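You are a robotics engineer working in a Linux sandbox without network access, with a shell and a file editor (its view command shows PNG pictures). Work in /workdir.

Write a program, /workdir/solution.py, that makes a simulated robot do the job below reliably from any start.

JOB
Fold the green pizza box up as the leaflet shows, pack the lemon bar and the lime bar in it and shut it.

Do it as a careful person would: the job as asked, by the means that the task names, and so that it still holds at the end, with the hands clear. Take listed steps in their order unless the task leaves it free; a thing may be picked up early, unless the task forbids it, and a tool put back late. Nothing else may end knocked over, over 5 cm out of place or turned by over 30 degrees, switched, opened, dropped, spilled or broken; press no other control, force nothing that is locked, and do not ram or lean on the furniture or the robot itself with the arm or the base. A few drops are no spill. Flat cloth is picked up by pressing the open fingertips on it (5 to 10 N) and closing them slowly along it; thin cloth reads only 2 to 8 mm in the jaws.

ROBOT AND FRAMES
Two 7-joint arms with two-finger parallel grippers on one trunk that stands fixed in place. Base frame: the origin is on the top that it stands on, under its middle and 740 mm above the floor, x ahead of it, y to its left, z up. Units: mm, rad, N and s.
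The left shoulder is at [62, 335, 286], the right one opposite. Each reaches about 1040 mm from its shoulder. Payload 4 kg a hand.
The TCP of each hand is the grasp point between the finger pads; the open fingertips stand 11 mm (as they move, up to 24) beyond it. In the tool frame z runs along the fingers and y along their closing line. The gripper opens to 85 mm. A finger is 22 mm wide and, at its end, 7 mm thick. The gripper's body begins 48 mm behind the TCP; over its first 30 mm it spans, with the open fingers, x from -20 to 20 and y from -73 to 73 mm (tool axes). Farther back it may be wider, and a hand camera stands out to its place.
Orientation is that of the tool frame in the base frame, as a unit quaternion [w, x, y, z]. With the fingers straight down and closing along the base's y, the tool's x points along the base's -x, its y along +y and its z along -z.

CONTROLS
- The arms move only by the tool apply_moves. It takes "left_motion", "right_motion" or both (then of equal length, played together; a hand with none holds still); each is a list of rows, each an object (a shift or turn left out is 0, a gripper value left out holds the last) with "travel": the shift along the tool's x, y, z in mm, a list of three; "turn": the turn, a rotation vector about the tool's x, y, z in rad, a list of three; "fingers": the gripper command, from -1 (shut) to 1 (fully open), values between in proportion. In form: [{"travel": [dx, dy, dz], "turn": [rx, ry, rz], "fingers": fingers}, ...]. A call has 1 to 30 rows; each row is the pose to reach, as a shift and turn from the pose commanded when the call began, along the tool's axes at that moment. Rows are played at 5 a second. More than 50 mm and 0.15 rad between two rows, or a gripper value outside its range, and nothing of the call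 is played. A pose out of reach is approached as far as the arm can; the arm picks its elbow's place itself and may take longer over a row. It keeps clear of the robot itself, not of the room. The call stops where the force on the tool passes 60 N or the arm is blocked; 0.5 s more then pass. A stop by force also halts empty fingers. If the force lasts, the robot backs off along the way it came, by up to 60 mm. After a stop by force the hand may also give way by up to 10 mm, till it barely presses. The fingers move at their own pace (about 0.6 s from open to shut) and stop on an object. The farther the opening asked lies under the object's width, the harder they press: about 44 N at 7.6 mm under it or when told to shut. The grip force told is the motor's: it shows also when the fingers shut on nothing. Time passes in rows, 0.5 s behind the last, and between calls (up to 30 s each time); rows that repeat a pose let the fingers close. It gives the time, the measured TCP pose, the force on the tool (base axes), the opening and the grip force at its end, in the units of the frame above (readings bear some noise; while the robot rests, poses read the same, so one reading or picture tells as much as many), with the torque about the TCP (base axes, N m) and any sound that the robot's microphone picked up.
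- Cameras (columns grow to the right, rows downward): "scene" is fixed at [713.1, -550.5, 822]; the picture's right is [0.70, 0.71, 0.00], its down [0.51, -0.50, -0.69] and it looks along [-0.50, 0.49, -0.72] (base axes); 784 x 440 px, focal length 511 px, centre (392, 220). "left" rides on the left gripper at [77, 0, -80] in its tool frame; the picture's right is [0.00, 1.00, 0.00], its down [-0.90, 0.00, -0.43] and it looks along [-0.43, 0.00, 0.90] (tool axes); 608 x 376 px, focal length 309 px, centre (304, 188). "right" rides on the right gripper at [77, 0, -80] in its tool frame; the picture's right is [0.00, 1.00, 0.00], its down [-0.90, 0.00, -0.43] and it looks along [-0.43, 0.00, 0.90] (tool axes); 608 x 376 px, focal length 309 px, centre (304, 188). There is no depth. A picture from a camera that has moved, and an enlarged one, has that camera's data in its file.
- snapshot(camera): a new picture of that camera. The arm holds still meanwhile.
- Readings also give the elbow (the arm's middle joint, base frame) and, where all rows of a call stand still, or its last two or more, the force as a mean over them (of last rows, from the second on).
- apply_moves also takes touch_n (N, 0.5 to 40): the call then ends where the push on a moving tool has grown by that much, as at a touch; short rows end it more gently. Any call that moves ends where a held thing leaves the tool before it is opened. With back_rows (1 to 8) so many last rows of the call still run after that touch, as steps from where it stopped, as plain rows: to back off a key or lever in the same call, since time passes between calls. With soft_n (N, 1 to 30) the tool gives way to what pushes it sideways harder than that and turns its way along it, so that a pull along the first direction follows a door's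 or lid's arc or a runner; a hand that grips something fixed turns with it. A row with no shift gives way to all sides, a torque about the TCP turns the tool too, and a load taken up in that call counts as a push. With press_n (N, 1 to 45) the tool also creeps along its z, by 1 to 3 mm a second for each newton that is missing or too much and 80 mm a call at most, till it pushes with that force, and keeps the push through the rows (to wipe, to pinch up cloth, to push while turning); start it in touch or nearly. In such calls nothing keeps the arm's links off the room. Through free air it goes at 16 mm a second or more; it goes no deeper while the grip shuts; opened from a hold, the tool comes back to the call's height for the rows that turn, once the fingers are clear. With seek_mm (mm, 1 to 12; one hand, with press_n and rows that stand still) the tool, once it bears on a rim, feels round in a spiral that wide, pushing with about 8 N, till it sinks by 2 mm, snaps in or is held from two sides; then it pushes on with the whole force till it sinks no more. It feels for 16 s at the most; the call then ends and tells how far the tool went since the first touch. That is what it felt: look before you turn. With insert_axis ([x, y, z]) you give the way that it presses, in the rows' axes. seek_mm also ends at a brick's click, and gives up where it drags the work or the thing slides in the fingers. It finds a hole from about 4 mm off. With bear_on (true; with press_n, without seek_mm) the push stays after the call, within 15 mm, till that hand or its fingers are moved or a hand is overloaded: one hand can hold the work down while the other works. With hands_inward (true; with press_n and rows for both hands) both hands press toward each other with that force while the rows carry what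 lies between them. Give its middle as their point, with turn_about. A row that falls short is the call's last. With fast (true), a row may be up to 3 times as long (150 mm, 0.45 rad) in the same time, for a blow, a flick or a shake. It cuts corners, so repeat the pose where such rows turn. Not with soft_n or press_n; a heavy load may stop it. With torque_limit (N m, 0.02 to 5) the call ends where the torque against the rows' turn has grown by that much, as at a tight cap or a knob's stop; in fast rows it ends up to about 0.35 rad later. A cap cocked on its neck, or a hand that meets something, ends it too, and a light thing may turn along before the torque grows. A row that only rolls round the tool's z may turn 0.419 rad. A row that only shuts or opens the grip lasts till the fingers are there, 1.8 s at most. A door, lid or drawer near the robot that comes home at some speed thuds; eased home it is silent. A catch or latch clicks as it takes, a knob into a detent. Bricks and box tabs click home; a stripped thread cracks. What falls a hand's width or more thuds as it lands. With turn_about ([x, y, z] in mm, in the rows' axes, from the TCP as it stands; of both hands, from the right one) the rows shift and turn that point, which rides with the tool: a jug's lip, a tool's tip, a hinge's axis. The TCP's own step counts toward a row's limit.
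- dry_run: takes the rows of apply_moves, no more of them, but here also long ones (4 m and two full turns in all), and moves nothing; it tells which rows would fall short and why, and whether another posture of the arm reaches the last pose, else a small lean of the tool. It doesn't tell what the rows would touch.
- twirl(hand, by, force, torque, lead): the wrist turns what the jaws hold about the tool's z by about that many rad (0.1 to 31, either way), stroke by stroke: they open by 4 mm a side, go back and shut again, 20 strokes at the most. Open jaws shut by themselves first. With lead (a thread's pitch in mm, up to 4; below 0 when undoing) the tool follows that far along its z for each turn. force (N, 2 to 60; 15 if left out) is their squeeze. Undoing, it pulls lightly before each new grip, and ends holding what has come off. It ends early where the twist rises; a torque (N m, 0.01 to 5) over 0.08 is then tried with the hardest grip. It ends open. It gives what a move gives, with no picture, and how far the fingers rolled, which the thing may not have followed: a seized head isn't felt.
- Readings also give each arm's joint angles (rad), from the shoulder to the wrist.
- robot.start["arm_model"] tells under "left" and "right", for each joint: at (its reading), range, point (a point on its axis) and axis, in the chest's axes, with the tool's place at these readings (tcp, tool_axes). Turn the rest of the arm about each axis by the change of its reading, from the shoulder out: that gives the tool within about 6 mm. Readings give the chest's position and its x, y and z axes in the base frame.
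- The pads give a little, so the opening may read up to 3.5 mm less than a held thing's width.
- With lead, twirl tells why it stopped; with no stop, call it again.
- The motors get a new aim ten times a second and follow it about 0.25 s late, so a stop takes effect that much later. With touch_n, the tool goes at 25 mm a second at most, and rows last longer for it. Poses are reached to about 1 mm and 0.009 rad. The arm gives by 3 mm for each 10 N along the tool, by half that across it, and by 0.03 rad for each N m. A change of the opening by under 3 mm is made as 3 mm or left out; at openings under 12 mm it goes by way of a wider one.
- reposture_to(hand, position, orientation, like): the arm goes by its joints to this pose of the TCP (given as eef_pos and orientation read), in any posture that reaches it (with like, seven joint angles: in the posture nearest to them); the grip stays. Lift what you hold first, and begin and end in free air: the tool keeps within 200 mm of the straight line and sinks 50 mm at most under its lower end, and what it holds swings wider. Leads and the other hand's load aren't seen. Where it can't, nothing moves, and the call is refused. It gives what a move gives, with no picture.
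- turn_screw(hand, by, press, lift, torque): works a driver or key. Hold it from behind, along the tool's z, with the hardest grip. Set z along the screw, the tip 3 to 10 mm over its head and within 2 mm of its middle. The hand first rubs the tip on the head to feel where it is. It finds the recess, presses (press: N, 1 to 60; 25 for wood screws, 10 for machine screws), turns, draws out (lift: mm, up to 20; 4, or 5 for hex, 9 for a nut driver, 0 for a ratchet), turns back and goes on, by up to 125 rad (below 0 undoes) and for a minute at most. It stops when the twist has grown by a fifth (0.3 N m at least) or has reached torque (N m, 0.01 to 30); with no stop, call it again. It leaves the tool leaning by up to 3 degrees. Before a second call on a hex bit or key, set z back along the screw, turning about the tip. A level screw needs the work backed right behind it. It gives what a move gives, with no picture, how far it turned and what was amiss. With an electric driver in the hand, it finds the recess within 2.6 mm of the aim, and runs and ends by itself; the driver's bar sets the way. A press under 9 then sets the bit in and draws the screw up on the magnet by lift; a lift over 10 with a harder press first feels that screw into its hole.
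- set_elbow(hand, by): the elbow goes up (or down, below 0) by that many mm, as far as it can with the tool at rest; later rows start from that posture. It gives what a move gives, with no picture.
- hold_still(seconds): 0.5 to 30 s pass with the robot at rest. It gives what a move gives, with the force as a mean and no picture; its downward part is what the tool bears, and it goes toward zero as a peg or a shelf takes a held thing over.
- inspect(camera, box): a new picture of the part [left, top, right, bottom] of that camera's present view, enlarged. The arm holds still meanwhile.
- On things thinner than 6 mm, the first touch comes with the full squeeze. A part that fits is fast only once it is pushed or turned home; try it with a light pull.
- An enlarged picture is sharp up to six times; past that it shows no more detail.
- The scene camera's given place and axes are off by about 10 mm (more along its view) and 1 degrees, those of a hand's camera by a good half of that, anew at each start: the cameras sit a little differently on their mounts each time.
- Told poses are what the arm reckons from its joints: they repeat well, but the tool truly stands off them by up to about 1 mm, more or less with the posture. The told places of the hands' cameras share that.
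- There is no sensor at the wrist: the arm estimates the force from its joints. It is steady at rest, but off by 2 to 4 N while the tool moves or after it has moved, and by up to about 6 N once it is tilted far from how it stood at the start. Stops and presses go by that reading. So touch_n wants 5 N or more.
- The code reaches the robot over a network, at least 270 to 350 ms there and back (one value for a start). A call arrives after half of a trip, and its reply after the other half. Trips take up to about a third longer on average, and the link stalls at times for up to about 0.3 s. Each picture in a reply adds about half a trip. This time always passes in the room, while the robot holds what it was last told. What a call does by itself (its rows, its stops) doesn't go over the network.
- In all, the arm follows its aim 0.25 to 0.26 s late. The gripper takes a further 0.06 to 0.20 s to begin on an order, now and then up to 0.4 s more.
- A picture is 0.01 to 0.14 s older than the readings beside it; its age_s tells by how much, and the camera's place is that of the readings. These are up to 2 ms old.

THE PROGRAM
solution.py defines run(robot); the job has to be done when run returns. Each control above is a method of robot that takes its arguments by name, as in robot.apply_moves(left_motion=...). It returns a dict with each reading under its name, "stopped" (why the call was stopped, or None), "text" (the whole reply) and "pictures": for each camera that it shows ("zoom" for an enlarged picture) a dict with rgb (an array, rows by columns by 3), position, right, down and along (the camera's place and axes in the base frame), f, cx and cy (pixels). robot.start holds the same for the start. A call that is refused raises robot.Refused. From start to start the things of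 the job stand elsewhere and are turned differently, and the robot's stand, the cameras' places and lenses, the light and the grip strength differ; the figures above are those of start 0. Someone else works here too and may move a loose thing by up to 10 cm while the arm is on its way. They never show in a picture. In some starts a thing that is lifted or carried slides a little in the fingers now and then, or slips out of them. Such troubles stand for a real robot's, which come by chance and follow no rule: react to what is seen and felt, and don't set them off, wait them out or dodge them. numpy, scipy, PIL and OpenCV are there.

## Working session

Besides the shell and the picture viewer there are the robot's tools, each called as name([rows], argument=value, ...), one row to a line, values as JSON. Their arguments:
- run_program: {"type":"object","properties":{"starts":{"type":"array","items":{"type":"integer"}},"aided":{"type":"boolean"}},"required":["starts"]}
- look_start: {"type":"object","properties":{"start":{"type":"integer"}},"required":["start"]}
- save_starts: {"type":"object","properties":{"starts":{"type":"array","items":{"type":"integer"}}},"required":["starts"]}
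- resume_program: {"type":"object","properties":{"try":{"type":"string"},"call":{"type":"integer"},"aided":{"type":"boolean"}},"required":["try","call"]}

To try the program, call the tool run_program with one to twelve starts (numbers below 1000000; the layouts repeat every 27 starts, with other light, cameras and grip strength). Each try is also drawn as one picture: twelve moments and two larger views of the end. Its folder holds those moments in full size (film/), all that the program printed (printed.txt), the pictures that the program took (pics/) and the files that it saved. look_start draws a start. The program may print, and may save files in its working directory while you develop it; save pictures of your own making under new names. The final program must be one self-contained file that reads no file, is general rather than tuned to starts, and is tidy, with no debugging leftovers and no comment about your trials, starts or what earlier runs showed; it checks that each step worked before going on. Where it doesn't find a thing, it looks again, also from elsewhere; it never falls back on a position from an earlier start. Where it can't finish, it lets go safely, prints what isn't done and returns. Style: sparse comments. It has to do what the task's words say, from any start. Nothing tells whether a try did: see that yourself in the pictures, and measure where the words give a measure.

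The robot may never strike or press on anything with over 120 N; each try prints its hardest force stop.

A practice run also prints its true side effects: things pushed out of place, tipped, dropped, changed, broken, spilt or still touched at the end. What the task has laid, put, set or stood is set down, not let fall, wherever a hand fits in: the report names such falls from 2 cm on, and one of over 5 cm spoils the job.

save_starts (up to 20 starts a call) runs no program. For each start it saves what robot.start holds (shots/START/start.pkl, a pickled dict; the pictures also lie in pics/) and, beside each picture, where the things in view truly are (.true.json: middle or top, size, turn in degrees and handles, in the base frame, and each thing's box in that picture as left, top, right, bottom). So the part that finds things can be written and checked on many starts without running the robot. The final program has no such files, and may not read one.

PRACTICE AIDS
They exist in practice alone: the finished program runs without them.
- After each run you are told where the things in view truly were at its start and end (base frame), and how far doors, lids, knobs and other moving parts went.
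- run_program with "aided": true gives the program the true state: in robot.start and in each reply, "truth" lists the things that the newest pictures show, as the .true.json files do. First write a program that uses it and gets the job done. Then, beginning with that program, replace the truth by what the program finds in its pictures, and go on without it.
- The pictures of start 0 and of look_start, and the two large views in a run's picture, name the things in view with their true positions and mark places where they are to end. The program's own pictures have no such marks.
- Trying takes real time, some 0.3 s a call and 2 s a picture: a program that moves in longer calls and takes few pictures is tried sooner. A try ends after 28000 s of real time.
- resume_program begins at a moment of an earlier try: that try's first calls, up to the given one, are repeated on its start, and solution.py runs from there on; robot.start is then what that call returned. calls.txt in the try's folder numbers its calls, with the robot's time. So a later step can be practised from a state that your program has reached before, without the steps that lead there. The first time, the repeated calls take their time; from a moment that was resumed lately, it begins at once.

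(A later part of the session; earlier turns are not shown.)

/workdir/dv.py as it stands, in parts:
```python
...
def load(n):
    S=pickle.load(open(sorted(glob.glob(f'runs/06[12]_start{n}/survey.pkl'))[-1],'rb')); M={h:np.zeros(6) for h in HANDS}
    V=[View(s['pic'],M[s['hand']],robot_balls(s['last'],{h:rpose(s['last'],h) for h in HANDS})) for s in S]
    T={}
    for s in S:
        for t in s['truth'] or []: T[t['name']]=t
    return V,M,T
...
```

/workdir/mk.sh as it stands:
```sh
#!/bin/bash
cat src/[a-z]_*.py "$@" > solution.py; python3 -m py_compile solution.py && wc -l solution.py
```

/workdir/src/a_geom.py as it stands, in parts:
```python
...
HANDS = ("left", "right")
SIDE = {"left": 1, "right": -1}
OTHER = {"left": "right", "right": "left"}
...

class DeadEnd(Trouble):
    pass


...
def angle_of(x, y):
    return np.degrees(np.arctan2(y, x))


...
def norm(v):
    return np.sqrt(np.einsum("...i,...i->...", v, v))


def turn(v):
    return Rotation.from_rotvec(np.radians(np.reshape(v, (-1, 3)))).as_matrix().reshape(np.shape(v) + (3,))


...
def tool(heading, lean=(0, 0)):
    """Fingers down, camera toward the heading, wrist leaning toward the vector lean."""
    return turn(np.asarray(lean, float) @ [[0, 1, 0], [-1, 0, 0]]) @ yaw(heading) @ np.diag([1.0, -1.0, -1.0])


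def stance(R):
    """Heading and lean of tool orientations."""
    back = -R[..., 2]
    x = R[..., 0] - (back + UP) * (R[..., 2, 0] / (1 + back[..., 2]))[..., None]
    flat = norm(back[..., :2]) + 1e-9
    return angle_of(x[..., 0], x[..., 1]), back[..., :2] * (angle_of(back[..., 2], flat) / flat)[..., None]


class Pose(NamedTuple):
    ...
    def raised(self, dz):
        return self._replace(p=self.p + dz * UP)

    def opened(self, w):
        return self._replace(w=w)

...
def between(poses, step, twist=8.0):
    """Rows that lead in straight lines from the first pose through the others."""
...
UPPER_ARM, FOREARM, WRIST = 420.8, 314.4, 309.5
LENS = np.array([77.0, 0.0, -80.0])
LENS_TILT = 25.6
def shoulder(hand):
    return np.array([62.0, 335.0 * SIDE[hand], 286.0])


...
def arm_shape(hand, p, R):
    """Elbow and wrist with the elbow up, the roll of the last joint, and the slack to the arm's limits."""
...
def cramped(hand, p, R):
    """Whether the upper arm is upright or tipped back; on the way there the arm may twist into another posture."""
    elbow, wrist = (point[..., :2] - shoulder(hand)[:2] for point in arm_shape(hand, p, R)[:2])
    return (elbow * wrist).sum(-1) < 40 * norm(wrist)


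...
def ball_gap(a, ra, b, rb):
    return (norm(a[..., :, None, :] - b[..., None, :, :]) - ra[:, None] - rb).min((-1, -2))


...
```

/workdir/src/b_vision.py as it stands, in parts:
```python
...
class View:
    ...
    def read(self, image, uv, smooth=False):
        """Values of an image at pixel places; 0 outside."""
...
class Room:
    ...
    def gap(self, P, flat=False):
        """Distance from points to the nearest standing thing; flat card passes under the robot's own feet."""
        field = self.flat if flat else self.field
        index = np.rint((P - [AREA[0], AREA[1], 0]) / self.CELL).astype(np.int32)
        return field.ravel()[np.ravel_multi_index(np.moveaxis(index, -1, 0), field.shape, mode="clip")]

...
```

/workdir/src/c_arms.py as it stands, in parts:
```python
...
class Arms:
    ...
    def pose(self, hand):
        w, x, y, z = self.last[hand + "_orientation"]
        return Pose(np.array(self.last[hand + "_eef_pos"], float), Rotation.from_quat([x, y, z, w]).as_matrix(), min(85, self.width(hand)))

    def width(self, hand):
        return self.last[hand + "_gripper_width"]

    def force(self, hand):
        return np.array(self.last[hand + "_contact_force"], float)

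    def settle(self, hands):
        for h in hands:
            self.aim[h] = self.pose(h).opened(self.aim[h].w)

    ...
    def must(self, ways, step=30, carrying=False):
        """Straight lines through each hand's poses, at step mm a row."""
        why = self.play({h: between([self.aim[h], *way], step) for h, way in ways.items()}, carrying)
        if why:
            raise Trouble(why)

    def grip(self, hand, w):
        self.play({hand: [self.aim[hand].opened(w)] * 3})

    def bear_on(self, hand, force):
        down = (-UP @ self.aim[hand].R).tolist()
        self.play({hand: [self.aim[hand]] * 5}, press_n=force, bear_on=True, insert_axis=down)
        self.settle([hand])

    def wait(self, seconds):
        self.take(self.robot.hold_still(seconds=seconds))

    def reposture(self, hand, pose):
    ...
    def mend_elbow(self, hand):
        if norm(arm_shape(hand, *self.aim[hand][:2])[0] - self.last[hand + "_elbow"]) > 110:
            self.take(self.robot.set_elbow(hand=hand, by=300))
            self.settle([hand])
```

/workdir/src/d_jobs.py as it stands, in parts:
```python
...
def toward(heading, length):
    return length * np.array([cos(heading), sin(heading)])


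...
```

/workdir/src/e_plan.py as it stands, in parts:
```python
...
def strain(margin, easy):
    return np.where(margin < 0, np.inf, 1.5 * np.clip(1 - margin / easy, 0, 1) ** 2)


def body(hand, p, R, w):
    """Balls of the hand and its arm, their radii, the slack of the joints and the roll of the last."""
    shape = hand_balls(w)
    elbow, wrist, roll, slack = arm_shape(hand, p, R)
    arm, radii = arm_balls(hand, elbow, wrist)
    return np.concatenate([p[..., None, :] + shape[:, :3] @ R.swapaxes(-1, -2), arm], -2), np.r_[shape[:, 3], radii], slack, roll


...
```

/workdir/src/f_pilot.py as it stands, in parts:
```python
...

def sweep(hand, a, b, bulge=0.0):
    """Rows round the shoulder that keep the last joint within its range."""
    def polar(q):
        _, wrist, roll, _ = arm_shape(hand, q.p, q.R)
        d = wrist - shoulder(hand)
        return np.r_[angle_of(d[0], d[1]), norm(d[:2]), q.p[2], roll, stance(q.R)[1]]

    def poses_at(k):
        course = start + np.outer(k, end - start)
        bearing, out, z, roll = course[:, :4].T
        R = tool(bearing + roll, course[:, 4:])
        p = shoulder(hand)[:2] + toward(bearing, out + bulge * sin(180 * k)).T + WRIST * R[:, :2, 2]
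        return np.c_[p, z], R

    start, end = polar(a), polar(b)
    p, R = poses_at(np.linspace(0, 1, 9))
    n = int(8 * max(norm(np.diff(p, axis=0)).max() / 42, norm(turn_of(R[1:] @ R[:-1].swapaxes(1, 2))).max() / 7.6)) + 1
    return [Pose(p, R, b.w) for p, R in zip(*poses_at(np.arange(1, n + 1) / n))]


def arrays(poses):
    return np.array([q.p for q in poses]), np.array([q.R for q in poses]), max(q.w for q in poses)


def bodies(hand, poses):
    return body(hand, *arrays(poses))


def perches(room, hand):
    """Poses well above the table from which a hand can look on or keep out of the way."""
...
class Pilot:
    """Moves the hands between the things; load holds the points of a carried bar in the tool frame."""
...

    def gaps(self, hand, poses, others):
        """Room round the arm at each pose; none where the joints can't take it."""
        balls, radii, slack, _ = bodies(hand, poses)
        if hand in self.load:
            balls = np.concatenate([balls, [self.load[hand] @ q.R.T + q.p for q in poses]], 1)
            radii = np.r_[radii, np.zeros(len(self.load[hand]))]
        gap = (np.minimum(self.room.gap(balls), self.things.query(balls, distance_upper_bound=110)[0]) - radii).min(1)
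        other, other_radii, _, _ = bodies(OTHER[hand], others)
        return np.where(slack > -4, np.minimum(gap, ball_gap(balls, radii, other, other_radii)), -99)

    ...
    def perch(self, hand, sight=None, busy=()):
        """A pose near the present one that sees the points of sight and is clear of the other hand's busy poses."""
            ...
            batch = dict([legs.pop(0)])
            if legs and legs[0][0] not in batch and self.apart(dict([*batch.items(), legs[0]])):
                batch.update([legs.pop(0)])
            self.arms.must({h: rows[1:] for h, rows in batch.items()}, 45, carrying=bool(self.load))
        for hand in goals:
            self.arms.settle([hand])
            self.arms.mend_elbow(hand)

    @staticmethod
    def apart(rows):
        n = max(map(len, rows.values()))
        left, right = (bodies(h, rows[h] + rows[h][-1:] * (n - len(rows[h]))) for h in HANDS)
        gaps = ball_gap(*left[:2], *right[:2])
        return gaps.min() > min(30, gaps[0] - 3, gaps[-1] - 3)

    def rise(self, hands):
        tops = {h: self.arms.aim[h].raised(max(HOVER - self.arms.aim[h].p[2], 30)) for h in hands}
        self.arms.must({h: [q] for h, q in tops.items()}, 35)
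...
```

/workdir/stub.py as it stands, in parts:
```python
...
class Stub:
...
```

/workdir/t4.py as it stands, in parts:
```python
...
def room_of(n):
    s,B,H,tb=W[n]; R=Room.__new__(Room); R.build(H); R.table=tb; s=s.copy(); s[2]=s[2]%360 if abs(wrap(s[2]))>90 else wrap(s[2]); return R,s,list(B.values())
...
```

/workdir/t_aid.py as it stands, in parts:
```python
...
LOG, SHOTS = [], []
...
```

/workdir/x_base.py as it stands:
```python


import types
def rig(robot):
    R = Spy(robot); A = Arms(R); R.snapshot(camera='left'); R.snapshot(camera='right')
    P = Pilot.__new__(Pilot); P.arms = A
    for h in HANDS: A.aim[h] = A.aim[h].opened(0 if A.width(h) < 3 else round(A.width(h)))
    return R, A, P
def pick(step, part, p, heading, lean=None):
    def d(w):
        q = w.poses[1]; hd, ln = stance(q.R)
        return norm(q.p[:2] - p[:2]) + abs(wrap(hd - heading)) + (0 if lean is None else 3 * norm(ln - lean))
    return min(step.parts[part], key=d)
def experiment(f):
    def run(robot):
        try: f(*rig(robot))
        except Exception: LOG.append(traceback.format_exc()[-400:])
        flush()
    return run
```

```bash
cd /workdir && sed -n '/#263/,/#285/p' runs/067_start38/log.txt | sed -E 's/\|l F\([^)]*\)//; s/ +#([0-9]+) ([0-9]+)s apply/\1 \2/' | cut -c1-190 | head -c 3500; echo; sed -n '/#236/,/#262/p' runs/067_start41/log.txt | sed -E 's/\|l F\([^)]*\)//; s/ +#([0-9]+) ([0-9]+)s apply/\1 \2/' | cut -c1-190 | head -c 3500
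```

```text
263 570 |l*4 p(403 485 329) w0/18 F(-1 2 -2) |r*4 p(79 120 144) w66/0 F(1 0 3) 
264 573 |l*13 p(248 14 330) w0/18 F(-1 0 1) |r F(0 0 3) 
267 576  |r*3 p(80 120 63) w66/0 F(0 0 3) 
268 577  |r*3 p(81 120 29) w66/0 F(-2 -2 1) 
269 580  |r*3 p(80 120 30) w42/4 F(0 -1 2) 
270 582  |r*2 p(80 120 47) w42/0 F(-1 -1 1) stopped in row 2 (right hand): the held thing left the tool; the commanded pose is now the measured one
TROUBLE stopped in row 2 (right hand): the held thing left the tool; the commanded pose is now the measured one
LETGO _path>.Trouble: stopped in row 2 (right hand): the held thing left the tool; the commanded pose is now the measured one 
271 583  |r*3 p(80 120 47) w54/0 F(-1 -1 1) 
272 585  |r*3 p(79 120 144) w54/0 F(-1 -1 1) 
CARRY lemon right 5 (80 120 -60)->(258 -22 180)
275 588 |l*10 p(410 82 330) w0/17 F(0 1 0) |r*10 p(81 120 144) w66/0 F(-2 0 1) 
278 591  |r*3 p(79 120 63) w66/0 F(-1 0 -1) 
279 592  |r*3 p(79 120 29) w66/0 F(1 0 1) 
280 594  |r*3 p(79 120 29) w41/2 F(1 0 2) 
281 595  |r*2 p(80 121 47) w41/2 F(-1 1 0) 
282 600  |r*19 p(258 -22 93) w41/2 F(0 0 0)  T: lemon(258 -22 0)(0, 74.0)
283 602  |r*4 p(258 -22 39) w41/1 F(-3 -1 1) 
284 603  |r*2 p(258 -21 32) w41/3 F(-2 2 1) 
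285 604  |r*3 p(258 -21 32) w54/0 F(-2 2 0) 

236 549 |l*3 p(259 53 144) w30/0 F(1 0 -1) |r*3 p(294 -334 144) w0/33 F(0 0 2) 
SEE RaiseBack back=90
CARRY lemon right 2 (169 279 -78)->(180 260 30)
239 556 |l*21 p(312 608 332) w0/29 F(2 -2 -1) |r*21 p(170 276 143) w66/0 F(1 0 2)  T: w-=57 back=37 box(212 9 214)
CARRY lime right 0 (60 160 30)->(237 -27 394)
242 561 |l*15 p(400 185 330) w0/29 F(1 0 1) |r*15 p(60 160 144) w66/0 F(0 0 0) 
245 564  |r*3 p(60 160 63) w66/0 F(1 0 2)  T: lime(22 123 30)(0, 10.0)
246 565  |r*3 p(60 161 32) w67/2 F(0 -1 7)  T: lime(13 115 30)(0, 8.0)
247 567  |r*3 p(61 161 34) w41/2 F(2 -2 11)  T: lime(13 115 31)(0, 6.0)
248 568  |r*2 p(60 160 47) w41/0 F(0 0 0) 
249 571  |r*10 p(236 -28 94) w41/0 F(0 0 2) 
250 572  |r*4 p(236 -27 39) w41/0 F(0 0 2) 
251 574  |r*2 p(237 -28 31) w41/0 F(0 0 2) 
252 576  |r*3 p(236 -28 31) w54/0 F(0 -1 2) 
253 577  |r*4 p(237 -28 144) w54/0 F(0 0 0) 
CARRY lime right 0 (13 115 31)->(237 -27 394)
256 581 |l*8 p(361 118 329) w0/29 F(0 0 -1) |r*8 p(12 116 143) w66/0 F(0 0 0) 
259 583  |r*3 p(14 115 64) w66/0 F(1 0 0) 
260 585  |r*3 p(13 115 29) w66/0 F(0 0 2) 
261 586  |r*3 p(13 114 30) w42/4 F(0 -1 3)  T: lime(11 118 31)(0, 8.0)
262 588  |r*2 p(13 115 47) w42/4 F(1 0 0) 
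```

View /workdir/runs/067_start4/film.png

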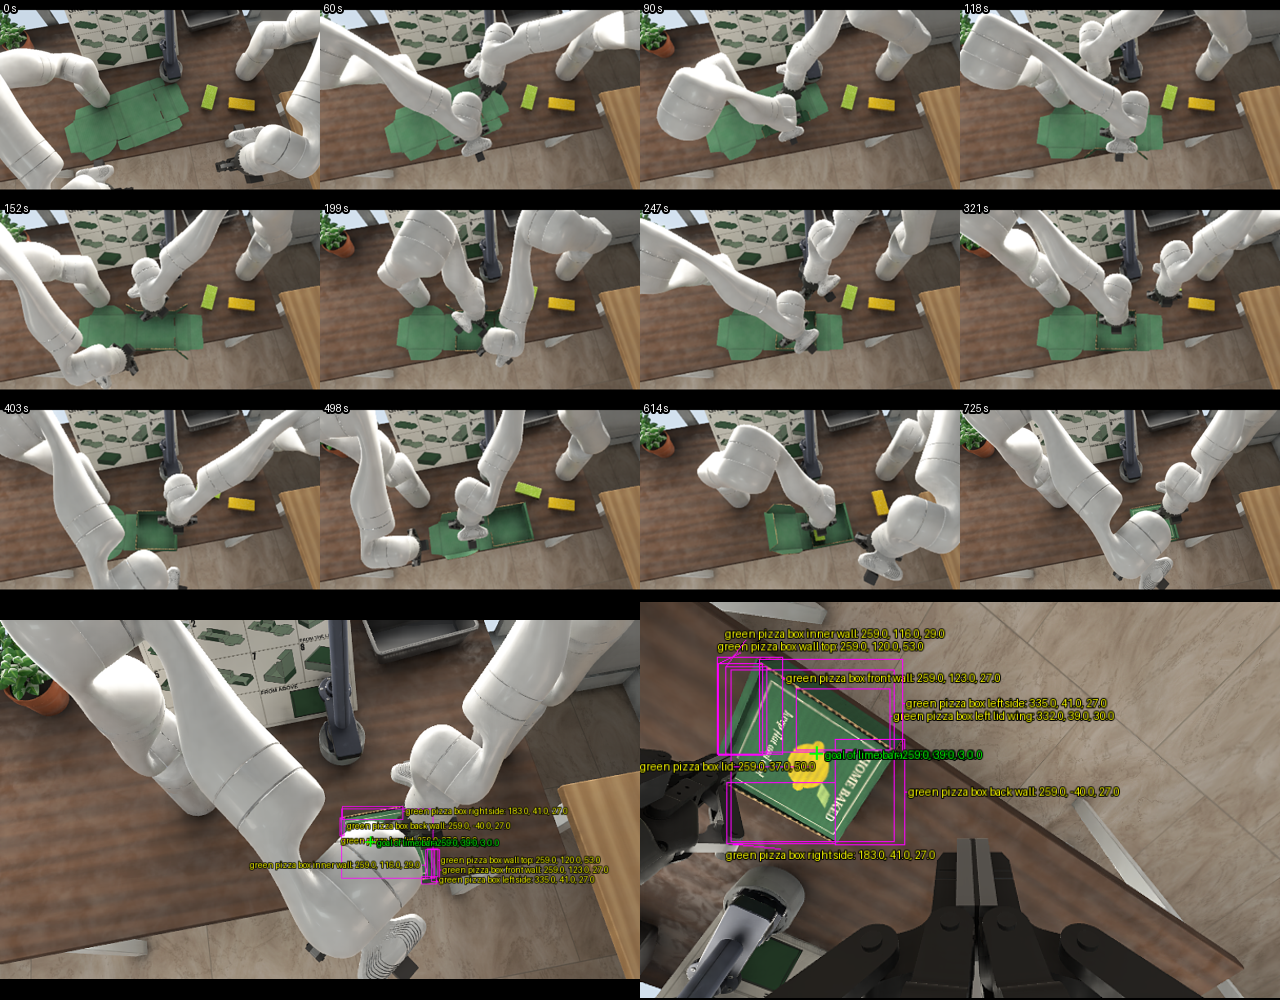

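```bash
cd /workdir && grep -E '#25[7-9]|#26[0-9]' runs/067_start4/log.txt | sed -E 's/\|l F\([^)]*\)//' | cut -c1-120; cat > x2.py <<'EOF'

@experiment
def run(R, A, P):
    def say(t): LOG.append(f"{t}: w {A.width('right'):.1f} f {A.last['right_gripper_force']:.1f} F{np.round(A.force('right'),1)}")
    A.aim['right'] = A.aim['right'].opened(66)
    LOG.append(str([t for t in R.snapshot(camera='right')['truth'] if 'lemon' in t['name']])); LOG.append(str(list(A.last['pictures'])))
    for w in (52, 48, 45, 60, 45, 60, 44, 60, 43, 60, 44, 60, 42, 60, 44, 60, 41, 60, 44, 60):
        A.grip('right', w); say(w)
        if w < 46: A.wait(6); say('  later')
    LOG.append(str(list(A.last['pictures'])))
    LOG.append(str([t for t in R.snapshot(camera='right')['truth'] if 'lemon' in t['name']]))
EOF
./mk.sh t_aid.py x_base.py x2.py
```

```text
  #258 571s apply  |r*3 p(208 263 65) w66/0 F(0 1 0) 
  #259 572s apply  |r*3 p(208 263 29) w66/0 F(1 1 2) 
  #260 575s apply  |r*3 p(208 263 30) w40/7 F(1 1 4) 
  #261 576s apply  |r*2 p(208 262 46) w40/6 F(1 2 -4) 
  #262 579s apply  |r*10 p(200 260 47) w40/6 F(0 1 -1)  T: lemon(200 260 0)(0, 27.0)
  #263 580s apply  |r*1 p(200 260 36) w40/6 F(0 0 0) 
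  #264 581s apply  |r*2 p(200 260 30) w40/6 F(0 -1 3) 
  #265 583s apply  |r*3 p(200 260 29) w54/0 F(0 0 0) 
  #266 584s apply  |r*4 p(200 259 144) w54/0 F(0 1 -2) 
  #269 592s apply |l*26 p(410 83 332) w0/25 F(0 -2 0) |r*26 p(400 -485 330) w0/27 F(1 0 0) 
1842 solution.py
```

resume_program(try="067_start4", call=259, aided=true)

```text
start 4: the program ran to its end; ended at 672 s after 35 calls; force stops 0; side effects: lemon bar broken; picture: runs/068_start4/film.png
truly, at the start (base frame, mm): green pizza box middle [160.0, -157.0, 2.0], turned -169.0 degrees; lemon bar middle [208.0, 263.0, 10.0], turned 161.0 degrees; green pizza box inside top [160.0, -159.0, 3.0], turned -169.0 degrees; lime bar middle [152.0, 138.0, 10.0], turned -118.0 degrees; green pizza box left back ear middle [280.0, -243.0, 2.0], turned to 0.0 degrees (shut 90.0, open 0.0); green pizza box left lid wing middle [290.0, -349.0, 2.0], turned to 0.0 degrees (shut 90.0, open 0.0); green pizza box left side middle [260.0, -138.0, 2.0], turned to -0.0 degrees (shut 90.0, open 0.0); green pizza box left front ear middle [240.0, -33.0, 2.0], turned to -0.0 degrees (shut 90.0, open 0.0); green pizza box lid middle [199.0, -363.0, 2.0], turned to 0.0 degrees (shut 90.0, open 0.0); green pizza box back wall middle [180.0, -263.0, 2.0], turned to -0.0 degrees (shut 90.0, open 0.0); green pizza box lid flap middle [218.0, -458.0, 2.0], turned to 0.0 degrees (shut 90.0, open 0.0); green pizza box inner wall middle [129.0, 4.0, 2.0], turned to 0.0 degrees (shut 90.0, open 0.0); green pizza box wall top middle [134.0, -24.0, 2.0], turned to -0.0 degrees (shut 90.0, open 0.0); green pizza box front wall middle [140.0, -52.0, 2.0], turned to -0.0 degrees (shut 90.0, open 0.0); green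 pizza box right lid wing middle [110.0, -383.0, 2.0], turned to 0.0 degrees (shut 90.0, open 0.0)
truly, at the end (base frame, mm): green pizza box middle [259.0, 21.0, 2.0], turned -180.0 degrees; lemon bar middle [209.0, 263.0, 10.0], turned 161.0 degrees; green pizza box inside top [259.0, 19.0, 3.0], turned -180.0 degrees; lime bar middle [120.0, 141.0, 10.0], turned -30.0 degrees; green pizza box front wall middle [259.0, 103.0, 27.0], turned to 89.5 degrees (shut 90.0, open 0.0); green pizza box wall top middle [259.0, 100.0, 53.0], turned to 79.4 degrees (shut 90.0, open 0.0); green pizza box inner wall middle [259.0, 96.0, 29.0], turned to 99.6 degrees (shut 90.0, open 0.0); green pizza box right side middle [183.0, 21.0, 27.0], turned to 90.0 degrees (shut 90.0, open 0.0); green pizza box left side middle [335.0, 21.0, 27.0], turned to 91.0 degrees (shut 90.0, open 0.0); green pizza box right back ear middle [212.0, -58.0, 27.0], turned to 89.3 degrees (shut 90.0, open 0.0); green pizza box left back ear middle [307.0, -57.0, 27.0], turned to 90.1 degrees (shut 90.0, open 0.0); green pizza box back wall middle [260.0, -80.0, 18.0], turned to 40.1 degrees (shut 90.0, open 0.0); loaf tin middle [-245.0, 230.0, 35.0], turned 96.0 degrees; green pizza box right lid wing middle [178.0, -150.0, 99.0], turned to 58.9 degrees (shut 90.0, open 0.0); green pizza box lid middle [260.0, -158.0, 84.0], turned to 0.1 degrees (shut 90.0, open 0.0); green pizza box left lid wing middle [342.0, -149.0, 99.0], turned to 58.8 degrees (shut 90.0, open 0.0)
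truly, parts that move: green pizza box left back ear turns from 90 (shut) to 0 (open) degrees: 0 at the start, -71.2 to 158.1 on the way, 90.1 at the end; green pizza box left lid wing turns from 90 (shut) to 0 (open) degrees: 0 at the start, 0 to 102.7 on the way, 58.8 at the end; green pizza box left side turns from 90 (shut) to 0 (open) degrees: -0 at the start, -0 to 158.7 on the way, 91 at the end; green pizza box left front ear turns from 90 (shut) to 0 (open) degrees: -0 at the start, -71.2 to 158.9 on the way, 89.6 at the end; green pizza box lid turns from 90 (shut) to 0 (open) degrees: 0 at the start, -0.8 to 10.5 on the way, 0.1 at the end; green pizza box back wall turns from 90 (shut) to 0 (open) degrees: -0 at the start, -4.2 to 89.5 on the way, 40.1 at the end; green pizza box lid flap turns from 90 (shut) to 0 (open) degrees: 0 at the start, 0 to 172 on the way, 101.4 at the end; green pizza box inner wall turns from 90 (shut) to 0 (open) degrees: 0 at the start, 0 to 113.7 on the way, 99.6 at the end
```

```bash
cd /workdir && grep -v '^  #' runs/068_start4/log.txt | cut -c1-330 | head -c 3500
```

```text
[{'name': 'lemon bar', 'centre': [208.0, 263.0, 10.0], 'size': [49.0, 109.0, 19.0], 'yaw': 161.0, 'tilt': 0, 'foot_top_z': [0.0, 19.0]}]
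[]
52: w 52.4 f 0.2 F[1.4 1.2 1.9]
48: w 48.4 f 0.4 F[1.3 1.2 2.2]
45: w 43.6 f 3.3 F[1.2 1.6 3.4]
  later: w 43.6 f 2.9 F[1.1 1.4 3.6]
60: w 60.5 f 0.0 F[0.4 1.4 1.9]
45: w 44.5 f 1.6 F[0.6 1.1 2.7]
  later: w 44.5 f 1.5 F[0.8 1.2 2.8]
60: w 60.5 f 0.1 F[0.5 1.3 1.1]
44: w 43.9 f 1.2 F[1.1 2.  1.5]
  later: w 43.9 f 1.2 F[1.1 2.1 1.6]
60: w 60.1 f 0.1 F[0.4 1.6 1.1]
43: w 41.6 f 3.1 F[0.6 1.7 2.9]
  later: w 41.6 f 3.0 F[0.7 2.  3.4]
60: w 60.5 f 0.0 F[0.8 1.8 1.3]
44: w 43.6 f 1.3 F[0.8 1.8 2.5]
  later: w 43.6 f 1.6 F[0.8 1.9 2.6]
60: w 60.5 f 0.0 F[1.5 1.5 1.8]
42: w 41.2 f 3.2 F[1.6 1.3 2.8]
  later: w 41.2 f 3.5 F[1.6 1.3 3. ]
60: w 60.1 f 0.1 F[1.6 1.5 1.6]
44: w 44.5 f 1.3 F[1.6 1.5 2.5]
  later: w 44.5 f 1.4 F[1.7 1.5 2.6]
60: w 60.5 f 0.1 F[1.7 1.5 1.7]
41: w 42.0 f 0.8 F[1.2 1.  0.1]
  later: w 42.0 f 1.0 F[1.1 1.  0.2]
60: w 60.1 f 0.0 F[1.1 0.9 0.1]
44: w 43.9 f 0.3 F[1.1 1.  0.2]
  later: w 43.9 f 0.0 F[ 1.   1.  -0.2]
60: w 60.1 f 0.1 F[1.  0.9 0.1]
[]
[{'name': 'lemon bar', 'centre': [209.0, 263.0, 10.0], 'size': [49.0, 109.0, 19.0], 'yaw': 161.0, 'tilt': 0, 'foot_top_z': [0.0, 19.0]}]
```

```bash
cd /workdir && cat t4.py | head -c 2500; cat > dbg2.py <<'EOF'
import sys
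src=open('stub.py').read(); exec(src.split("for N in map")[0])
_fly=Pilot.fly
def why(self,hand,poses,other):
    balls,radii,slack,_=bodies(hand,poses)
    if hand in self.load:
        balls=np.concatenate([balls,[self.load[hand]@q.R.T+q.p for q in poses]],1); radii=np.r_[radii,np.zeros(len(self.load[hand]))]
    o,orad,_,_=bodies(OTHER[hand],[other]); r=self.room.gap(balls)-radii; t=self.things.query(balls)[0]-radii
    return f'room {r.min():.0f}@{np.unravel_index(r.argmin(),r.shape)[0]},{np.unravel_index(r.argmin(),r.shape)[1]} things {t.min():.0f} other {ball_gap(balls,radii,o,orad).min():.0f} slack {slack.min():.0f} n{len(poses)}'
def fly(self,goals,free):
    try: _fly(self,goals,free)
    except Trouble:
        print(' '.join(out[-3:]))
        for h in HANDS: print(h,'at',np.round(self.arms.aim[h].p),'roll',round(arm_shape(h,*self.arms.aim[h][:2])[2]),'goal',h in goals and (np.round(goals[h].p),round(arm_shape(h,*goals[h][:2])[2])),'rest',np.round(self.perch(h).p))
        for h,b in goals.items():
            a=self.arms.aim[h]; o=self.perch(OTHER[h])
            print(h,'a',why(self,h,[a],o),'| b',why(self,h,[b],o))
            for lift in (0,60,180):
                up,down=(q.raised(max(a.p[2],b.p[2])+lift-q.p[2]) for q in (a,b))
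                print('  ',lift,why(self,h,between([a,up],42)+sweep(h,up,down)+between([down,b],42),o))
        raise SystemExit
Pilot.fly=fly
N=int(sys.argv[1]); out=[]; run(Stub()); print(' '.join(out))
EOF
(python3 dbg2.py 2 > o1.txt; python3 dbg2.py 50 >> o1.txt) & (python3 dbg2.py 7 > o2.txt; python3 dbg2.py 18 >> o2.txt;  python3 dbg2.py 15 >> o2.txt); wait; cat o1.txt o2.txt | cut -c1-420 | head -c 7000
```

```text
exec(open('dv.py').read())
W=pickle.load(open('rooms.pkl','rb'))
def room_of(n):
    s,B,H,tb=W[n]; R=Room.__new__(Room); R.build(H); R.table=tb; s=s.copy(); s[2]=s[2]%360 if abs(wrap(s[2]))>90 else wrap(s[2]); return R,s,list(B.values())
def label(st): return type(st).__name__[:3]+(str(getattr(st,"panel",""))[2:3]+str(getattr(st,"panel",""))[-3:-1].replace("'",'').replace(' ','').replace('(','').replace(')',''))
if __name__=='__main__':
  t=time.time(); order=stages(); print([(label(s),[len(p) for p in s.parts],len(pairings(s)) if len(s.parts)>1 else 0) for g in order for s in g],time.time()-t)
  for n in map(int,sys.argv[1:]):
    R,s,B=room_of(n); t=time.time(); P=Plan(R,s,order); t1=time.time()-t; P.reckon(B)
    left=frozenset(P.own); o=f'{n} N{len(P.stations)} {t1:.0f}s {np.round(s)} '; first=True
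    bad=[label(k) for k,v in P.own.items() if v.min()==np.inf]
    while left:
        C=P.choices(left,s,B,not first); first=False
        if not C: o+=' STUCK '+label(P.pending(left)[0]); left-={P.pending(left)[0]}; continue
        c,st,stn,roles=C[0]
        if stn is not None: s=stn; o+=f'\n    ->{s.astype(int).tolist()}'
        o+=f" {label(st)}:{list(roles)[0][0]}{cast(R,st,s[None])[0][0]:.1f}"; left-={st}
    print(o,bad,f'{time.time()-t:.0f}s')
Folw-1 Folw1 dragl[225, 44, 0]
left at [ 71. 152. 140.] roll 66 goal (array([166., -76., 144.]), 88) rest [400. 485. 330.]
right at [228. 214. 144.] roll -61 goal (array([-89., 131., 330.]), -45) rest [ 400. -485.  330.]
left a room 43@0,25 things 92 other 311 slack 60 n1 | b room 41@0,25 things 68 other 171 slack 80 n1
   0 room 31@3,1 things 67 other 171 slack 62 n9
   60 room 39@6,25 things 68 other 171 slack 77 n11
   180 room 37@11,25 things 68 other 171 slack 43 n17
right a room 32@0,15 things 85 other 86 slack 96 n1 | b room 33@0,31 things 289 other 124 slack 54 n1
   0 room 32@0,15 things 121 other 26 slack 36 n15
   60 room 32@0,15 things 125 other 22 slack 9 n17
   180 room 32@0,15 things 124 other 33 slack -59 n23
Fols-1 Eare1 Eare-1
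left at [295.  61. 144.] roll -114 goal (array([134.,  78., 144.]), 100) rest [400. 485. 330.]
right at [166. 131. 140.] roll 17 goal (array([281., 199., 144.]), -10) rest [ 400. -485.  330.]
right a room 37@0,25 things 80 other 118 slack 130 n1 | b room 18@0,13 things 75 other 96 slack 53 n1
   0 room 18@7,13 things 68 other 78 slack 53 n9
   60 room 18@10,13 things 75 other 76 slack 36 n11
   180 room 18@16,13 things 75 other 69 slack -14 n17
left a room 28@0,10 things 74 other 300 slack 54 n1 | b room 43@0,25 things 73 other 299 slack 68 n1
   0 room 28@0,10 things 67 other 256 slack 54 n26
   60 room 28@0,10 things 73 other 258 slack 54 n28
   180 room 28@0,10 things 73 other 252 slack 46 n34
Eare-1 dragl[165, -88, 180] carry:lemon,r[105, 97, 1]>[-40, 160, 120]
left at [  60. -182.  144.] roll 53 goal (array([277., -37., 330.]), 90) rest [400. 485. 330.]
right at [ 203. -162.  140.] roll -38 goal (array([105.,  97., 144.]), -83) rest [ 400. -485.  330.]
right a room 45@0,25 things 80 other 426 slack 68 n1 | b room 40@0,25 things 108 other 139 slack 85 n1
   0 room 37@7,25 things 74 other 139 slack 70 n10
   60 room 37@10,25 things 108 other 139 slack 85 n12
   180 room 37@16,25 things 108 other 129 slack 54 n18
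left a room -12@0,13 things 73 other 23 slack 80 n1 | b room 39@0,25 things 262 other 248 slack 62 n1
   0 room 4@0,13 things 109 other 9 slack 21 n16
   60 room 4@0,13 things 112 other 11 slack -3 n18
   180 room 4@0,13 things 112 other 11 slack -80 n24
Stopped: one hand finds no place clear of the other
Not done: folding up a side, turning an ear in, lifting the front wall, rolling the front wall over, locking the front wall, folding up a wing, folding up a flap, raising the back wall, packing the bars, bringing the lid down, shutting the lid
carry:lime,l[180, -254, 78]>[200, -380, 90] !!one hand finds no place clear of the other carry:lime,l[180, -254, 78]>[200, -380, 90] !!one hand finds no place clear of the other carry:lime,l[180, -254, 78]>[200, -380, 90] !!one hand finds no place clear of the other carry:lime,l[180, -254, 78]>[200, -380, 90] !!one hand finds no place clear of the other carry:lime,l[180, -254, 78]>[200, -380, 90] !!one hand finds no 
dragl[195, 22, 12] Fols1 Eare-1
left at [ 99. -44. 144.] roll 16 goal (array([241.,  32., 144.]), 62) rest [400. 485. 330.]
right at [241.  32. 140.] roll -46 goal (array([ 56.,  79., 144.]), -41) rest [ 400. -485.  330.]
right a room 37@0,15 things 70 other 262 slack 108 n1 | b room 36@0,10 things 76 other 134 slack 108 n1
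   0 room 36@7,10 things 68 other 118 slack 107 n9
   60 room 36@10,10 things 76 other 124 slack 88 n11
   180 room 36@16,10 things 76 other 111 slack 47 n17
left a room 38@0,0 things 73 other 180 slack 126 n1 | b room 37@0,15 things 73 other 338 slack 106 n1
   0 room 37@13,15 things 68 other 178 slack 106 n15
   60 room 37@16,15 things 73 other 170 slack 102 n17
   180 room 37@22,15 things 73 other 147 slack 60 n23
```

```bash
cd /workdir && python3 - <<'EOF'
s=open('src/f_pilot.py').read()
a=s.index("def sweep("); b=s.index("def arrays(")
s=s[:a]+'''def polar(hand, pose):
    """Bearing and distance of the wrist from the shoulder, height, roll and lean: moves in these keep the joints in range."""
    _, wrist, roll, _ = arm_shape(hand, pose.p, pose.R)
    d = wrist - shoulder(hand)
    return np.r_[angle_of(d[0], d[1]), norm(d[:2]), pose.p[2], roll, stance(pose.R)[1]]


def polar_course(hand, corners):
    """Places and orientations of the rows that lead through polar corners."""
    course = []
    for a, b in zip(corners, corners[1:]):
        d, out = b - a, max(a[1], b[1]) + 120
        swing = np.radians(abs(d[0])) * out + abs(d[1]) + np.radians(norm(d[4:])) * WRIST
        n = int(np.ceil(max(np.hypot(swing, d[2]) / 44, (abs(d[0] + d[3]) + norm(d[4:])) / 7.6)))
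        course += [a + d * k / n for k in range(1, n + 1)]
    course = np.array(course or corners[-1:])
    R = tool(course[:, 0] + course[:, 3], course[:, 4:])
    return np.c_[shoulder(hand)[:2] + toward(course[:, 0], course[:, 1]).T + WRIST * R[:, :2, 2], course[:, 2]], R


def sweep(hand, a, b):
    return [Pose(p, R, b.w) for p, R in zip(*polar_course(hand, [polar(hand, a), polar(hand, b)]))]


def detours(start, end, tries):
    """Corners of possible courses: straight, over the top, and by way of random places."""
    def at_height(corner, z):
        return np.r_[corner[:2], z, corner[3:]]

    top, chance = max(start[2], end[2]), np.random.default_rng(1)
    yield [start, end]
    for lift in (0, 30, 60, 110, 180):
        yield [start, at_height(start, top + lift), at_height(end, top + lift), end]
    for _ in range(tries):
        z = top + chance.choice([0, 0, 30, 60, 110, 180])
        via = start + (end - start) * chance.choice([0, 0.5, 1], 6) + chance.normal(0, [10, 110, 0, 25, 4, 4])
        yield [start, at_height(start, z), at_height(via, z), at_height(end, z), end]


'''+s[b:]
a=s.index("    def gaps(self"); b=s.index("    @staticmethod\n    def apart")
s=s[:a]+'''    def gaps(self, hand, p, R, w, other):
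        """Room round the arm at each pose; none where the joints can't take it."""
        balls, radii, slack, _ = body(hand, p, R, w)
        if hand in self.load:
            balls = np.concatenate([balls, p[:, None] + self.load[hand] @ R.swapaxes(1, 2)], 1)
            radii = np.r_[radii, np.zeros(len(self.load[hand]))]
        gap = (np.minimum(self.room.gap(balls), self.things.query(balls, distance_upper_bound=110)[0]) - radii).min(1)
        return np.where(slack > -4, np.minimum(gap, ball_gap(balls, radii, *other) - 6), -99)

    def route(self, hand, a, b, other, other_goal, tries):
        """Cost and rows of a course from a to b that keeps clear of everything and of the other hand."""
        other, other_goal = (bodies(OTHER[hand], [q])[:2] for q in (other, other_goal))
        ends = [min(6, self.gaps(hand, *arrays([q]), near)[0] - 3) for q, near in ((a, other), (b, other_goal))]
        best, easy = (np.inf, None), 16 if hand in self.load else 35
        if self.gaps(hand, *arrays([b]), other)[0] < max(ends[1], -20):
            return best
        for corners in detours(polar(hand, a), polar(hand, b), tries):
            p, R = polar_course(hand, corners)
            cost = 0.08 * len(p) + 0.3 * cramped(hand, p, R).sum() + (p[:, 2].max() / 80 if hand in self.load else 0)
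            if cost < best[0]:
                gaps = self.gaps(hand, p, R, max(a.w, b.w), other)
                least = np.minimum(*(np.minimum(6, gap + norm(p - q.p) / 20) for gap, q in zip(ends, (a, b))))
                cost += (np.clip(1 - gaps / easy, 0, 1) ** 2).sum() if (gaps > least).all() else np.inf
                if cost < best[0]:
                    best = cost, [a] + [Pose(*row, b.w) for row in zip(p, R)]
        return best

    def perch(self, hand, sight=None, busy=()):
        """A pose near the present one that sees the points of sight and is clear of the other hand's busy poses."""
        p, R, balls, radii = self.perches[hand]
        now = self.arms.aim[hand]
        roll = arm_shape(hand, p, R)[2] - arm_shape(hand, now.p, now.R)[2]
        cost = (norm(p - now.p) + 3 * abs(roll)) / 2500 + 0.8 * cramped(hand, p, R)
        if sight is None:
            cost += abs(SIDE[hand] * p[:, 1] - 520) / 300 + abs(p[:, 0] - 380) / 600 - p[:, 2] / 600
        else:
            seen = ((sight - p[:, None]) @ R - LENS) @ turn([0, -LENS_TILT, 0])
            up, across = seen[..., 0] / seen[..., 2], seen[..., 1] / seen[..., 2]
            cost += p[:, 2] / 900 - 2 * ((abs(across) < 0.92) & (up < 0.57) & (up > -0.15)).mean(1)
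        other, best = bodies(OTHER[hand], busy)[:2] if busy else None, (np.inf, 0)
        for k in np.argsort(cost):
            if cost[k] > best[0]:
                break
            best = min(best, (cost[k] + (3 * strain(ball_gap(balls[k], radii, *other).min() - 10, 70) if busy else 0), k))
        if best[0] == np.inf:
            raise NoWay("one hand finds no place clear of the other")
        return Pose(p[best[1]], R[best[1]], now.w if hand in self.load else 0)

    def legs(self, stops, tries):
        at, total, legs = dict(self.arms.aim), 0, []
        for hand, goal in stops:
            cost, rows = self.route(hand, at[hand], goal, at[OTHER[hand]], {**at, **dict(stops)}[OTHER[hand]], tries)
            if rows is None:
                return np.inf, None
            at[hand], total, legs = goal, total + cost, legs + [(hand, rows)]
        return total, legs

    def bring(self, goals, free=HANDS):
        """Takes the hands to their goals; free hands may be sent out of the way, or aside to be untwisted."""
        self.fly(goals, free)
        twisted = [h for h in goals if h in free and self.arms.twisted(h)]
        if twisted:
            self.fly({h: self.perch(h) for h in free}, free)
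            for h in twisted:
                self.arms.reposture(h, self.arms.aim[h])
            self.fly(goals, free)

    def fly(self, goals, free):
        asides = [[(h, self.perch(h)) for h in hands] for n in (1, 2) for hands in itertools.permutations(free, n)]
        best = np.inf, None
        for choice, tries, enough in (([[]], 0, 6), ([[]], 60, 10), (asides, 0, 25), ([[], *asides], 200, 0)):
            for aside, order in itertools.product(choice, itertools.permutations(goals.items())):
                best = min(best, self.legs([*aside, *order], tries), key=lambda option: option[0])
            if best[0] < enough:
                break
        legs = best[1]
        if not legs:
            raise NoWay("there is no clear way for the hands")
        while legs:
            batch = dict([legs.pop(0)])
            if legs and legs[0][0] not in batch and self.apart(dict([*batch.items(), legs[0]])):
                batch.update([legs.pop(0)])
            self.arms.must({h: rows[1:] for h, rows in batch.items()}, 48, carrying=bool(self.load))
        for hand in goals:
            self.arms.settle([hand])
            if hand not in self.load:
                self.arms.mend_elbow(hand)

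'''+s[b:]
open('src/f_pilot.py','w').write(s)
s=open('src/a_geom.py').read()
s=s.replace('''class DeadEnd(Trouble):
    pass
''','''class NoWay(Trouble):
    pass


class DeadEnd(Trouble):
    pass
''')
open('src/a_geom.py','w').write(s)
s=open('src/c_arms.py').read()
s=s.replace('''    def bear_on(''','''    def squeeze(self, hand, force, widths):
        """Closes on something soft in small steps, since a fast finger dents it; tells whether it is held."""
        for w in widths:
            self.grip(hand, w)
            if self.holds(hand, force):
                return True
        return False

    def holds(self, hand, force):
        return self.last[hand + "_gripper_force"] > force

    def bear_on(''')
open('src/c_arms.py','w').write(s)
EOF
cat > st.sh <<'EOF'
#!/bin/bash
# st.sh list1 list2 : stub on two cores
python3 stub.py $1 > o1.txt 2>&1 & python3 stub.py $2 > o2.txt 2>&1; wait; cat o1.txt o2.txt | grep -v '^The box\|^Not done' | cut -c1-${3:-520}
EOF
chmod +x st.sh; ./st.sh "2 50 15" "7 18"
```

```text
2 Fols1 dragl[165, 88, 12] Fols-1 Eare1 dragl[150, 0, 12] Eare-1 Eare1 Eare-1 Lif Rol Loc Folw-1 Folw1 dragl[225, 44, 0] Folala Rai carry:lemon,l[24, -195, -57]>[225, 88, 0] carry:lime,l[172, -293, -80]>[225, 25, 0] dragl[195, -44, 12] Low Pre | robot 671s calls 205 slack -1 cpu 35
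Stopped: there is no clear way for the hands
50 Fols1 dragl[180, 88, 12] Fols-1 Eare1 Eare-1 !!there is no clear way for the hands !!there is no clear way for the hands !!there is no clear way for the hands !!there is no clear way for the hands !!there is no clear way for the hands !!there is no clear way for the hands !!there is no clear way for the hands !!there is no clear way for the hands !!there is no clear way for the hands | robot 174s calls 53 slack 14 cpu 67
15 Fols-1 dragl[195, 22, 12] Fols1 Eare-1 Eare1 Eare-1 Eare1 Lif Rol Loc dragl[165, -154, -12] Folw-1 Folw1 Folala Rai carry:lime,l[315, -207, 39]>[174, -111, 168] carry:lemon,l[19, -173, -89]>[161, -173, 168] Low Pre | robot 644s calls 194 slack -19 cpu 38
7 Fols-1 dragl[165, -132, 228] Fols1 Eare-1 Eare1 Eare-1 dragl[165, -88, 180] carry:lemon,r[105, 97, 1]>[-40, 160, 120] dragl[165, -88, 180] Eare1 Lif Rol Loc dragr[165, 44, 180] Folw1 dragr[165, 88, 204] carry:lime,r[69, 197, 28]>[-60, 260, 30] dragr[165, 110, 192] Folw-1 Folala Rai carry:lemon,r[-40, 160, 120]>[174, 67, 372] carry:lime,r[-60, 260, 30]>[161, 129, 192] Low Pre | robot 731s calls 229 slack -10 cpu 28
Stopped: there is no clear way for the hands
18 carry:lime,l[180, -254, 78]>[200, -380, 90] !!there is no clear way for the hands !!there is no clear way for the hands !!there is no clear way for the hands !!there is no clear way for the hands !!there is no clear way for the hands !!there is no clear way for the hands !!there is no clear way for the hands !!there is no clear way for the hands !!there is no clear way for the hands | robot 43s calls 13 slack -1 cpu 48
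```

```bash
cd /workdir && sed -i 's/    o,orad,_,_=bodies(OTHER\[hand\],\[other\]);/    o,orad,_,_=bodies(OTHER[hand],[other]);/' dbg2.py && sed -i "s/        raise SystemExit/        for h in goals: print('goal vs now', h, why(self,h,[goals[h]],self.arms.aim[OTHER[h]]), '| vs goal', why(self,h,[goals[h]],goals.get(OTHER[h],self.arms.aim[OTHER[h]])), '| now', why(self,h,[self.arms.aim[h]],self.arms.aim[OTHER[h]]))\n        raise SystemExit/" dbg2.py && (python3 dbg2.py 50 > o1.txt & python3 dbg2.py 18 > o2.txt; wait); cat o1.txt o2.txt | cut -c1-300 | head -c 5000
```

```text
Fols-1 Eare1 Eare-1
left at [295.  61. 144.] roll -114 goal (array([134.,  78., 144.]), 100) rest [400. 485. 330.]
right at [166. 131. 140.] roll 17 goal (array([281., 199., 144.]), -10) rest [ 400. -485.  330.]
right a room 37@0,25 things 80 other 118 slack 130 n1 | b room 18@0,13 things 75 other 96 slack 53 n1
   0 room 18@13,13 things 68 other 77 slack 53 n15
   60 room 18@16,13 things 75 other 76 slack 36 n17
   180 room 18@22,13 things 75 other 69 slack -14 n23
left a room 28@0,10 things 74 other 300 slack 54 n1 | b room 43@0,25 things 73 other 299 slack 68 n1
   0 room 28@0,10 things 67 other 256 slack 54 n28
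   60 room 28@0,10 things 73 other 258 slack 54 n30
   180 room 28@0,10 things 73 other 252 slack 46 n36
goal vs now right room 18@0,13 things 75 other -60 slack 53 n1 | vs goal room 18@0,13 things 75 other 60 slack 53 n1 | now room 37@0,25 things 80 other 35 slack 130 n1
goal vs now left room 43@0,25 things 73 other -56 slack 68 n1 | vs goal room 43@0,25 things 73 other 60 slack 68 n1 | now room 28@0,10 things 74 other 35 slack 54 n1
carry:lime,l[180, -254, 78]>[200, -380, 90]
left at [ 200. -376.  144.] roll -12 goal (array([124.,  -7., 144.]), 91) rest [400. 485. 330.]
right at [-89. 131. 330.] roll 0 goal (array([319., -26., 144.]), -26) rest [ 400. -485.  330.]
right a room 33@0,31 things 323 other 153 slack 54 n1 | b room 22@0,15 things 120 other 401 slack 134 n1
   0 room 22@28,15 things 120 other 57 slack 54 n29
   60 room 22@30,15 things 120 other 64 slack 32 n31
   180 room 22@36,15 things 120 other 71 slack -28 n37
left a room 32@0,9 things 105 other 9 slack 34 n1 | b room 39@0,25 things 118 other 230 slack 77 n1
   0 room 8@2,9 things 104 other 9 slack 34 n17
   60 room -1@3,9 things 122 other 0 slack 17 n19
   180 room 23@1,9 things 122 other -19 slack -29 n25
goal vs now right room 22@0,15 things 120 other -27 slack 134 n1 | vs goal room 22@0,15 things 120 other 67 slack 134 n1 | now room 33@0,31 things 323 other 39 slack 54 n1
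goal vs now left room 39@0,25 things 118 other 76 slack 77 n1 | vs goal room 39@0,25 things 118 other 67 slack 77 n1 | now room 32@0,9 things 105 other 39 slack 34 n1
```

```bash
cd /workdir && python3 - <<'EOF'
s=open('dbg2.py').read()
s=s.replace("        raise SystemExit","        pickle.dump((self.arms.aim,goals,self.things,self.load),open(f'fail{N}.pkl','wb'))\n        raise SystemExit")
open('dbg2.py','w').write(s)
EOF
(python3 dbg2.py 50 > o1.txt & python3 dbg2.py 18 > o2.txt; wait); cat > dbg3.py <<'EOF'
import sys
src=open('stub.py').read(); exec(src.split("for N in map")[0])
N=int(sys.argv[1]); room,_,_=room_of(N); A=Arms(Stub()); P=Pilot(A,room); A.aim,goals,P.things,P.load=pickle.load(open(f'fail{N}.pkl','rb'))
for h in HANDS:
    a=A.aim[h]; o=A.aim[OTHER[h]]; b=P.perch(h); print(h,polar(h,a),polar(h,b)); ob=bodies(OTHER[h],[o])[:2]; res=[]
    for c in detours(polar(h,a),polar(h,b),200):
        p,R=polar_course(h,c); g=P.gaps(h,p,R,0,ob); res.append((g.min(),g.argmin(),len(g),c[len(c)//2]))
    for r in sorted(res,key=lambda r:-r[0])[:3]: print('  ',r)
EOF
python3 dbg3.py 50; python3 dbg3.py 18
```

```text
left [ -53.79  417.21  144.   -114.21    2.49  -11.74] [  24.  370.  330. -135.   -0.   -0.]
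   (np.float64(28.0), np.int64(0), 28, array([  24.,  370.,  390., -135.,   -0.,   -0.]))
   (np.float64(28.0), np.int64(0), 30, array([  24.,  370.,  440., -135.,   -0.,   -0.]))
   (np.float64(28.0), np.int64(0), 30, array([  24.54,  400.01,  440.  , -141.89,    2.05,   -7.74]))
right [ 84.85 454.42 140.    17.15 -11.74  -2.49] [-24. 370. 330.   0.  -0.  -0.]
   (np.float64(-32.72522598759308), np.int64(18), 35, array([ 79.26, 285.45, 330.  ,  32.61,  -0.62,   3.2 ]))
   (np.float64(-37.827070166923114), np.int64(5), 48, array([ 94.92, 156.2 , 390.  ,  12.78, -13.43,  -0.39]))
   (np.float64(-43.8688382474722), np.int64(6), 38, array([ 78.49, 328.48, 440.  ,  -6.81,  -1.26,   3.24]))
left [-78.15 671.8  144.   -11.85   0.    10.  ] [ 24. 370. 330.   0.  -0.  -0.]
   (np.float64(-23.0), np.int64(25), 41, array([ 24., 370., 330.,   0.,  -0.,  -0.]))
   (np.float64(-99.0), np.int64(3), 46, array([ 24., 370., 330.,   0.,  -0.,  -0.]))
   (np.float64(-99.0), np.int64(2), 47, array([ 24., 370., 360.,   0.,  -0.,  -0.]))
right [108. 490. 330.   0.   0.  -0.] [-24. 370. 330.   0.  -0.  -0.]
   (np.float64(-30.405136208523544), np.int64(23), 49, array([108.72, 529.53, 440.  ,  23.2 ,  -2.31,  -3.15]))
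   (np.float64(-40.76182889231426), np.int64(16), 46, array([118.28, 438.27, 440.  , -48.88,  -5.04,  -3.62]))
   (np.float64(-43.70800864588959), np.int64(9), 51, array([-16.58, 218.97, 440.  , -11.88,   7.95,  -6.4 ]))
```

```bash
cd /workdir && cat > dbg3.py <<'EOF'
import sys
src=open('stub.py').read(); exec(src.split("for N in map")[0])
N=int(sys.argv[1]); room,_,_=room_of(N); A=Arms(Stub()); P=Pilot(A,room); A.aim,goals,P.things,P.load=pickle.load(open(f'fail{N}.pkl','rb'))
at=dict(A.aim)
for h,b in [('left',P.perch('left')),('right',P.perch('right')),('left',goals['left']),('right',goals['right'])]:
    a=at[h]; o=at[OTHER[h]]; print(h,polar(h,a),polar(h,b)); ob=bodies(OTHER[h],[o])[:2]; res=[]
    for c in detours(polar(h,a),polar(h,b),200):
        p,R=polar_course(h,c); g=P.gaps(h,p,R,0,ob); res.append((round(g.min()),int(g.argmin()),len(g),c[len(c)//2]))
    for r in sorted(res,key=lambda r:-r[0])[:2]: print('  ',r)
    print(P.route(h,a,b,o,goals[OTHER[h]],200)[0]); at[h]=b
EOF
python3 dbg3.py 50; python3 dbg3.py 18
```

```text
left [ -53.79  417.21  144.   -114.21    2.49  -11.74] [  24.  370.  330. -135.   -0.   -0.]
   (28, 0, 28, array([  24.,  370.,  390., -135.,   -0.,   -0.]))
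   (28, 0, 30, array([  24.,  370.,  440., -135.,   -0.,   -0.]))
2.2144840945868056
right [ 84.85 454.42 140.    17.15 -11.74  -2.49] [-24. 370. 330.   0.  -0.  -0.]
   (34, 36, 37, array([-24., 370., 390.,   0.,  -0.,  -0.]))
   (34, 38, 39, array([-24., 370., 440.,   0.,  -0.,  -0.]))
2.7214612014196833
left [  24.  370.  330. -135.   -0.   -0.] [-88.08 270.31 144.   100.08 -11.74  -2.49]
   (41, 31, 34, array([-88.08, 270.31, 390.  , 100.08, -11.74,  -2.49]))
   (41, 33, 36, array([-88.08, 270.31, 440.  , 100.08, -11.74,  -2.49]))
5.279999999999999
right [-24. 370. 330.   0.  -0.  -0.] [ 66.59 640.53 144.    -9.59   6.54  10.06]
   (-49, 28, 36, array([ 66.59, 640.53, 144.  ,  -9.59,   6.54,  10.06]))
   (-99, 32, 40, array([ 66.59, 640.53, 330.  ,  -9.59,   6.54,  10.06]))
inf
left [-78.15 671.8  144.   -11.85   0.    10.  ] [ 24. 370. 330.   0.  -0.  -0.]
   (-23, 25, 41, array([ 24., 370., 330.,   0.,  -0.,  -0.]))
   (-99, 3, 46, array([ 24., 370., 330.,   0.,  -0.,  -0.]))
inf
right [108. 490. 330.   0.   0.  -0.] [-24. 370. 330.   0.  -0.  -0.]
   (39, 3, 40, array([ 46.74, 223.13, 330.  ,  -0.76,   1.94,   6.4 ]))
   (39, 3, 41, array([ 37.82, 209.17, 330.  ,   7.17,  -2.1 ,   3.47]))
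2.584350015079075
left [ 24. 370. 330.   0.  -0.  -0.] [-79.79 347.17 144.    91.25  -0.    -0.  ]
   (39, 28, 29, array([-79.79, 347.17, 390.  ,  91.25,  -0.  ,  -0.  ]))
   (39, 30, 31, array([-79.79, 347.17, 440.  ,  91.25,  -0.  ,  -0.  ]))
3.16
right [-24. 370. 330.   0.  -0.  -0.] [ 37.16 347.99 144.   -25.7    3.78 -18.62]
   (22, 15, 16, array([ 37.16, 347.99, 144.  , -25.7 ,   3.78, -18.62]))
   (22, 19, 20, array([ 37.16, 347.99, 330.  , -25.7 ,   3.78, -18.62]))
1.4212008502447684
```

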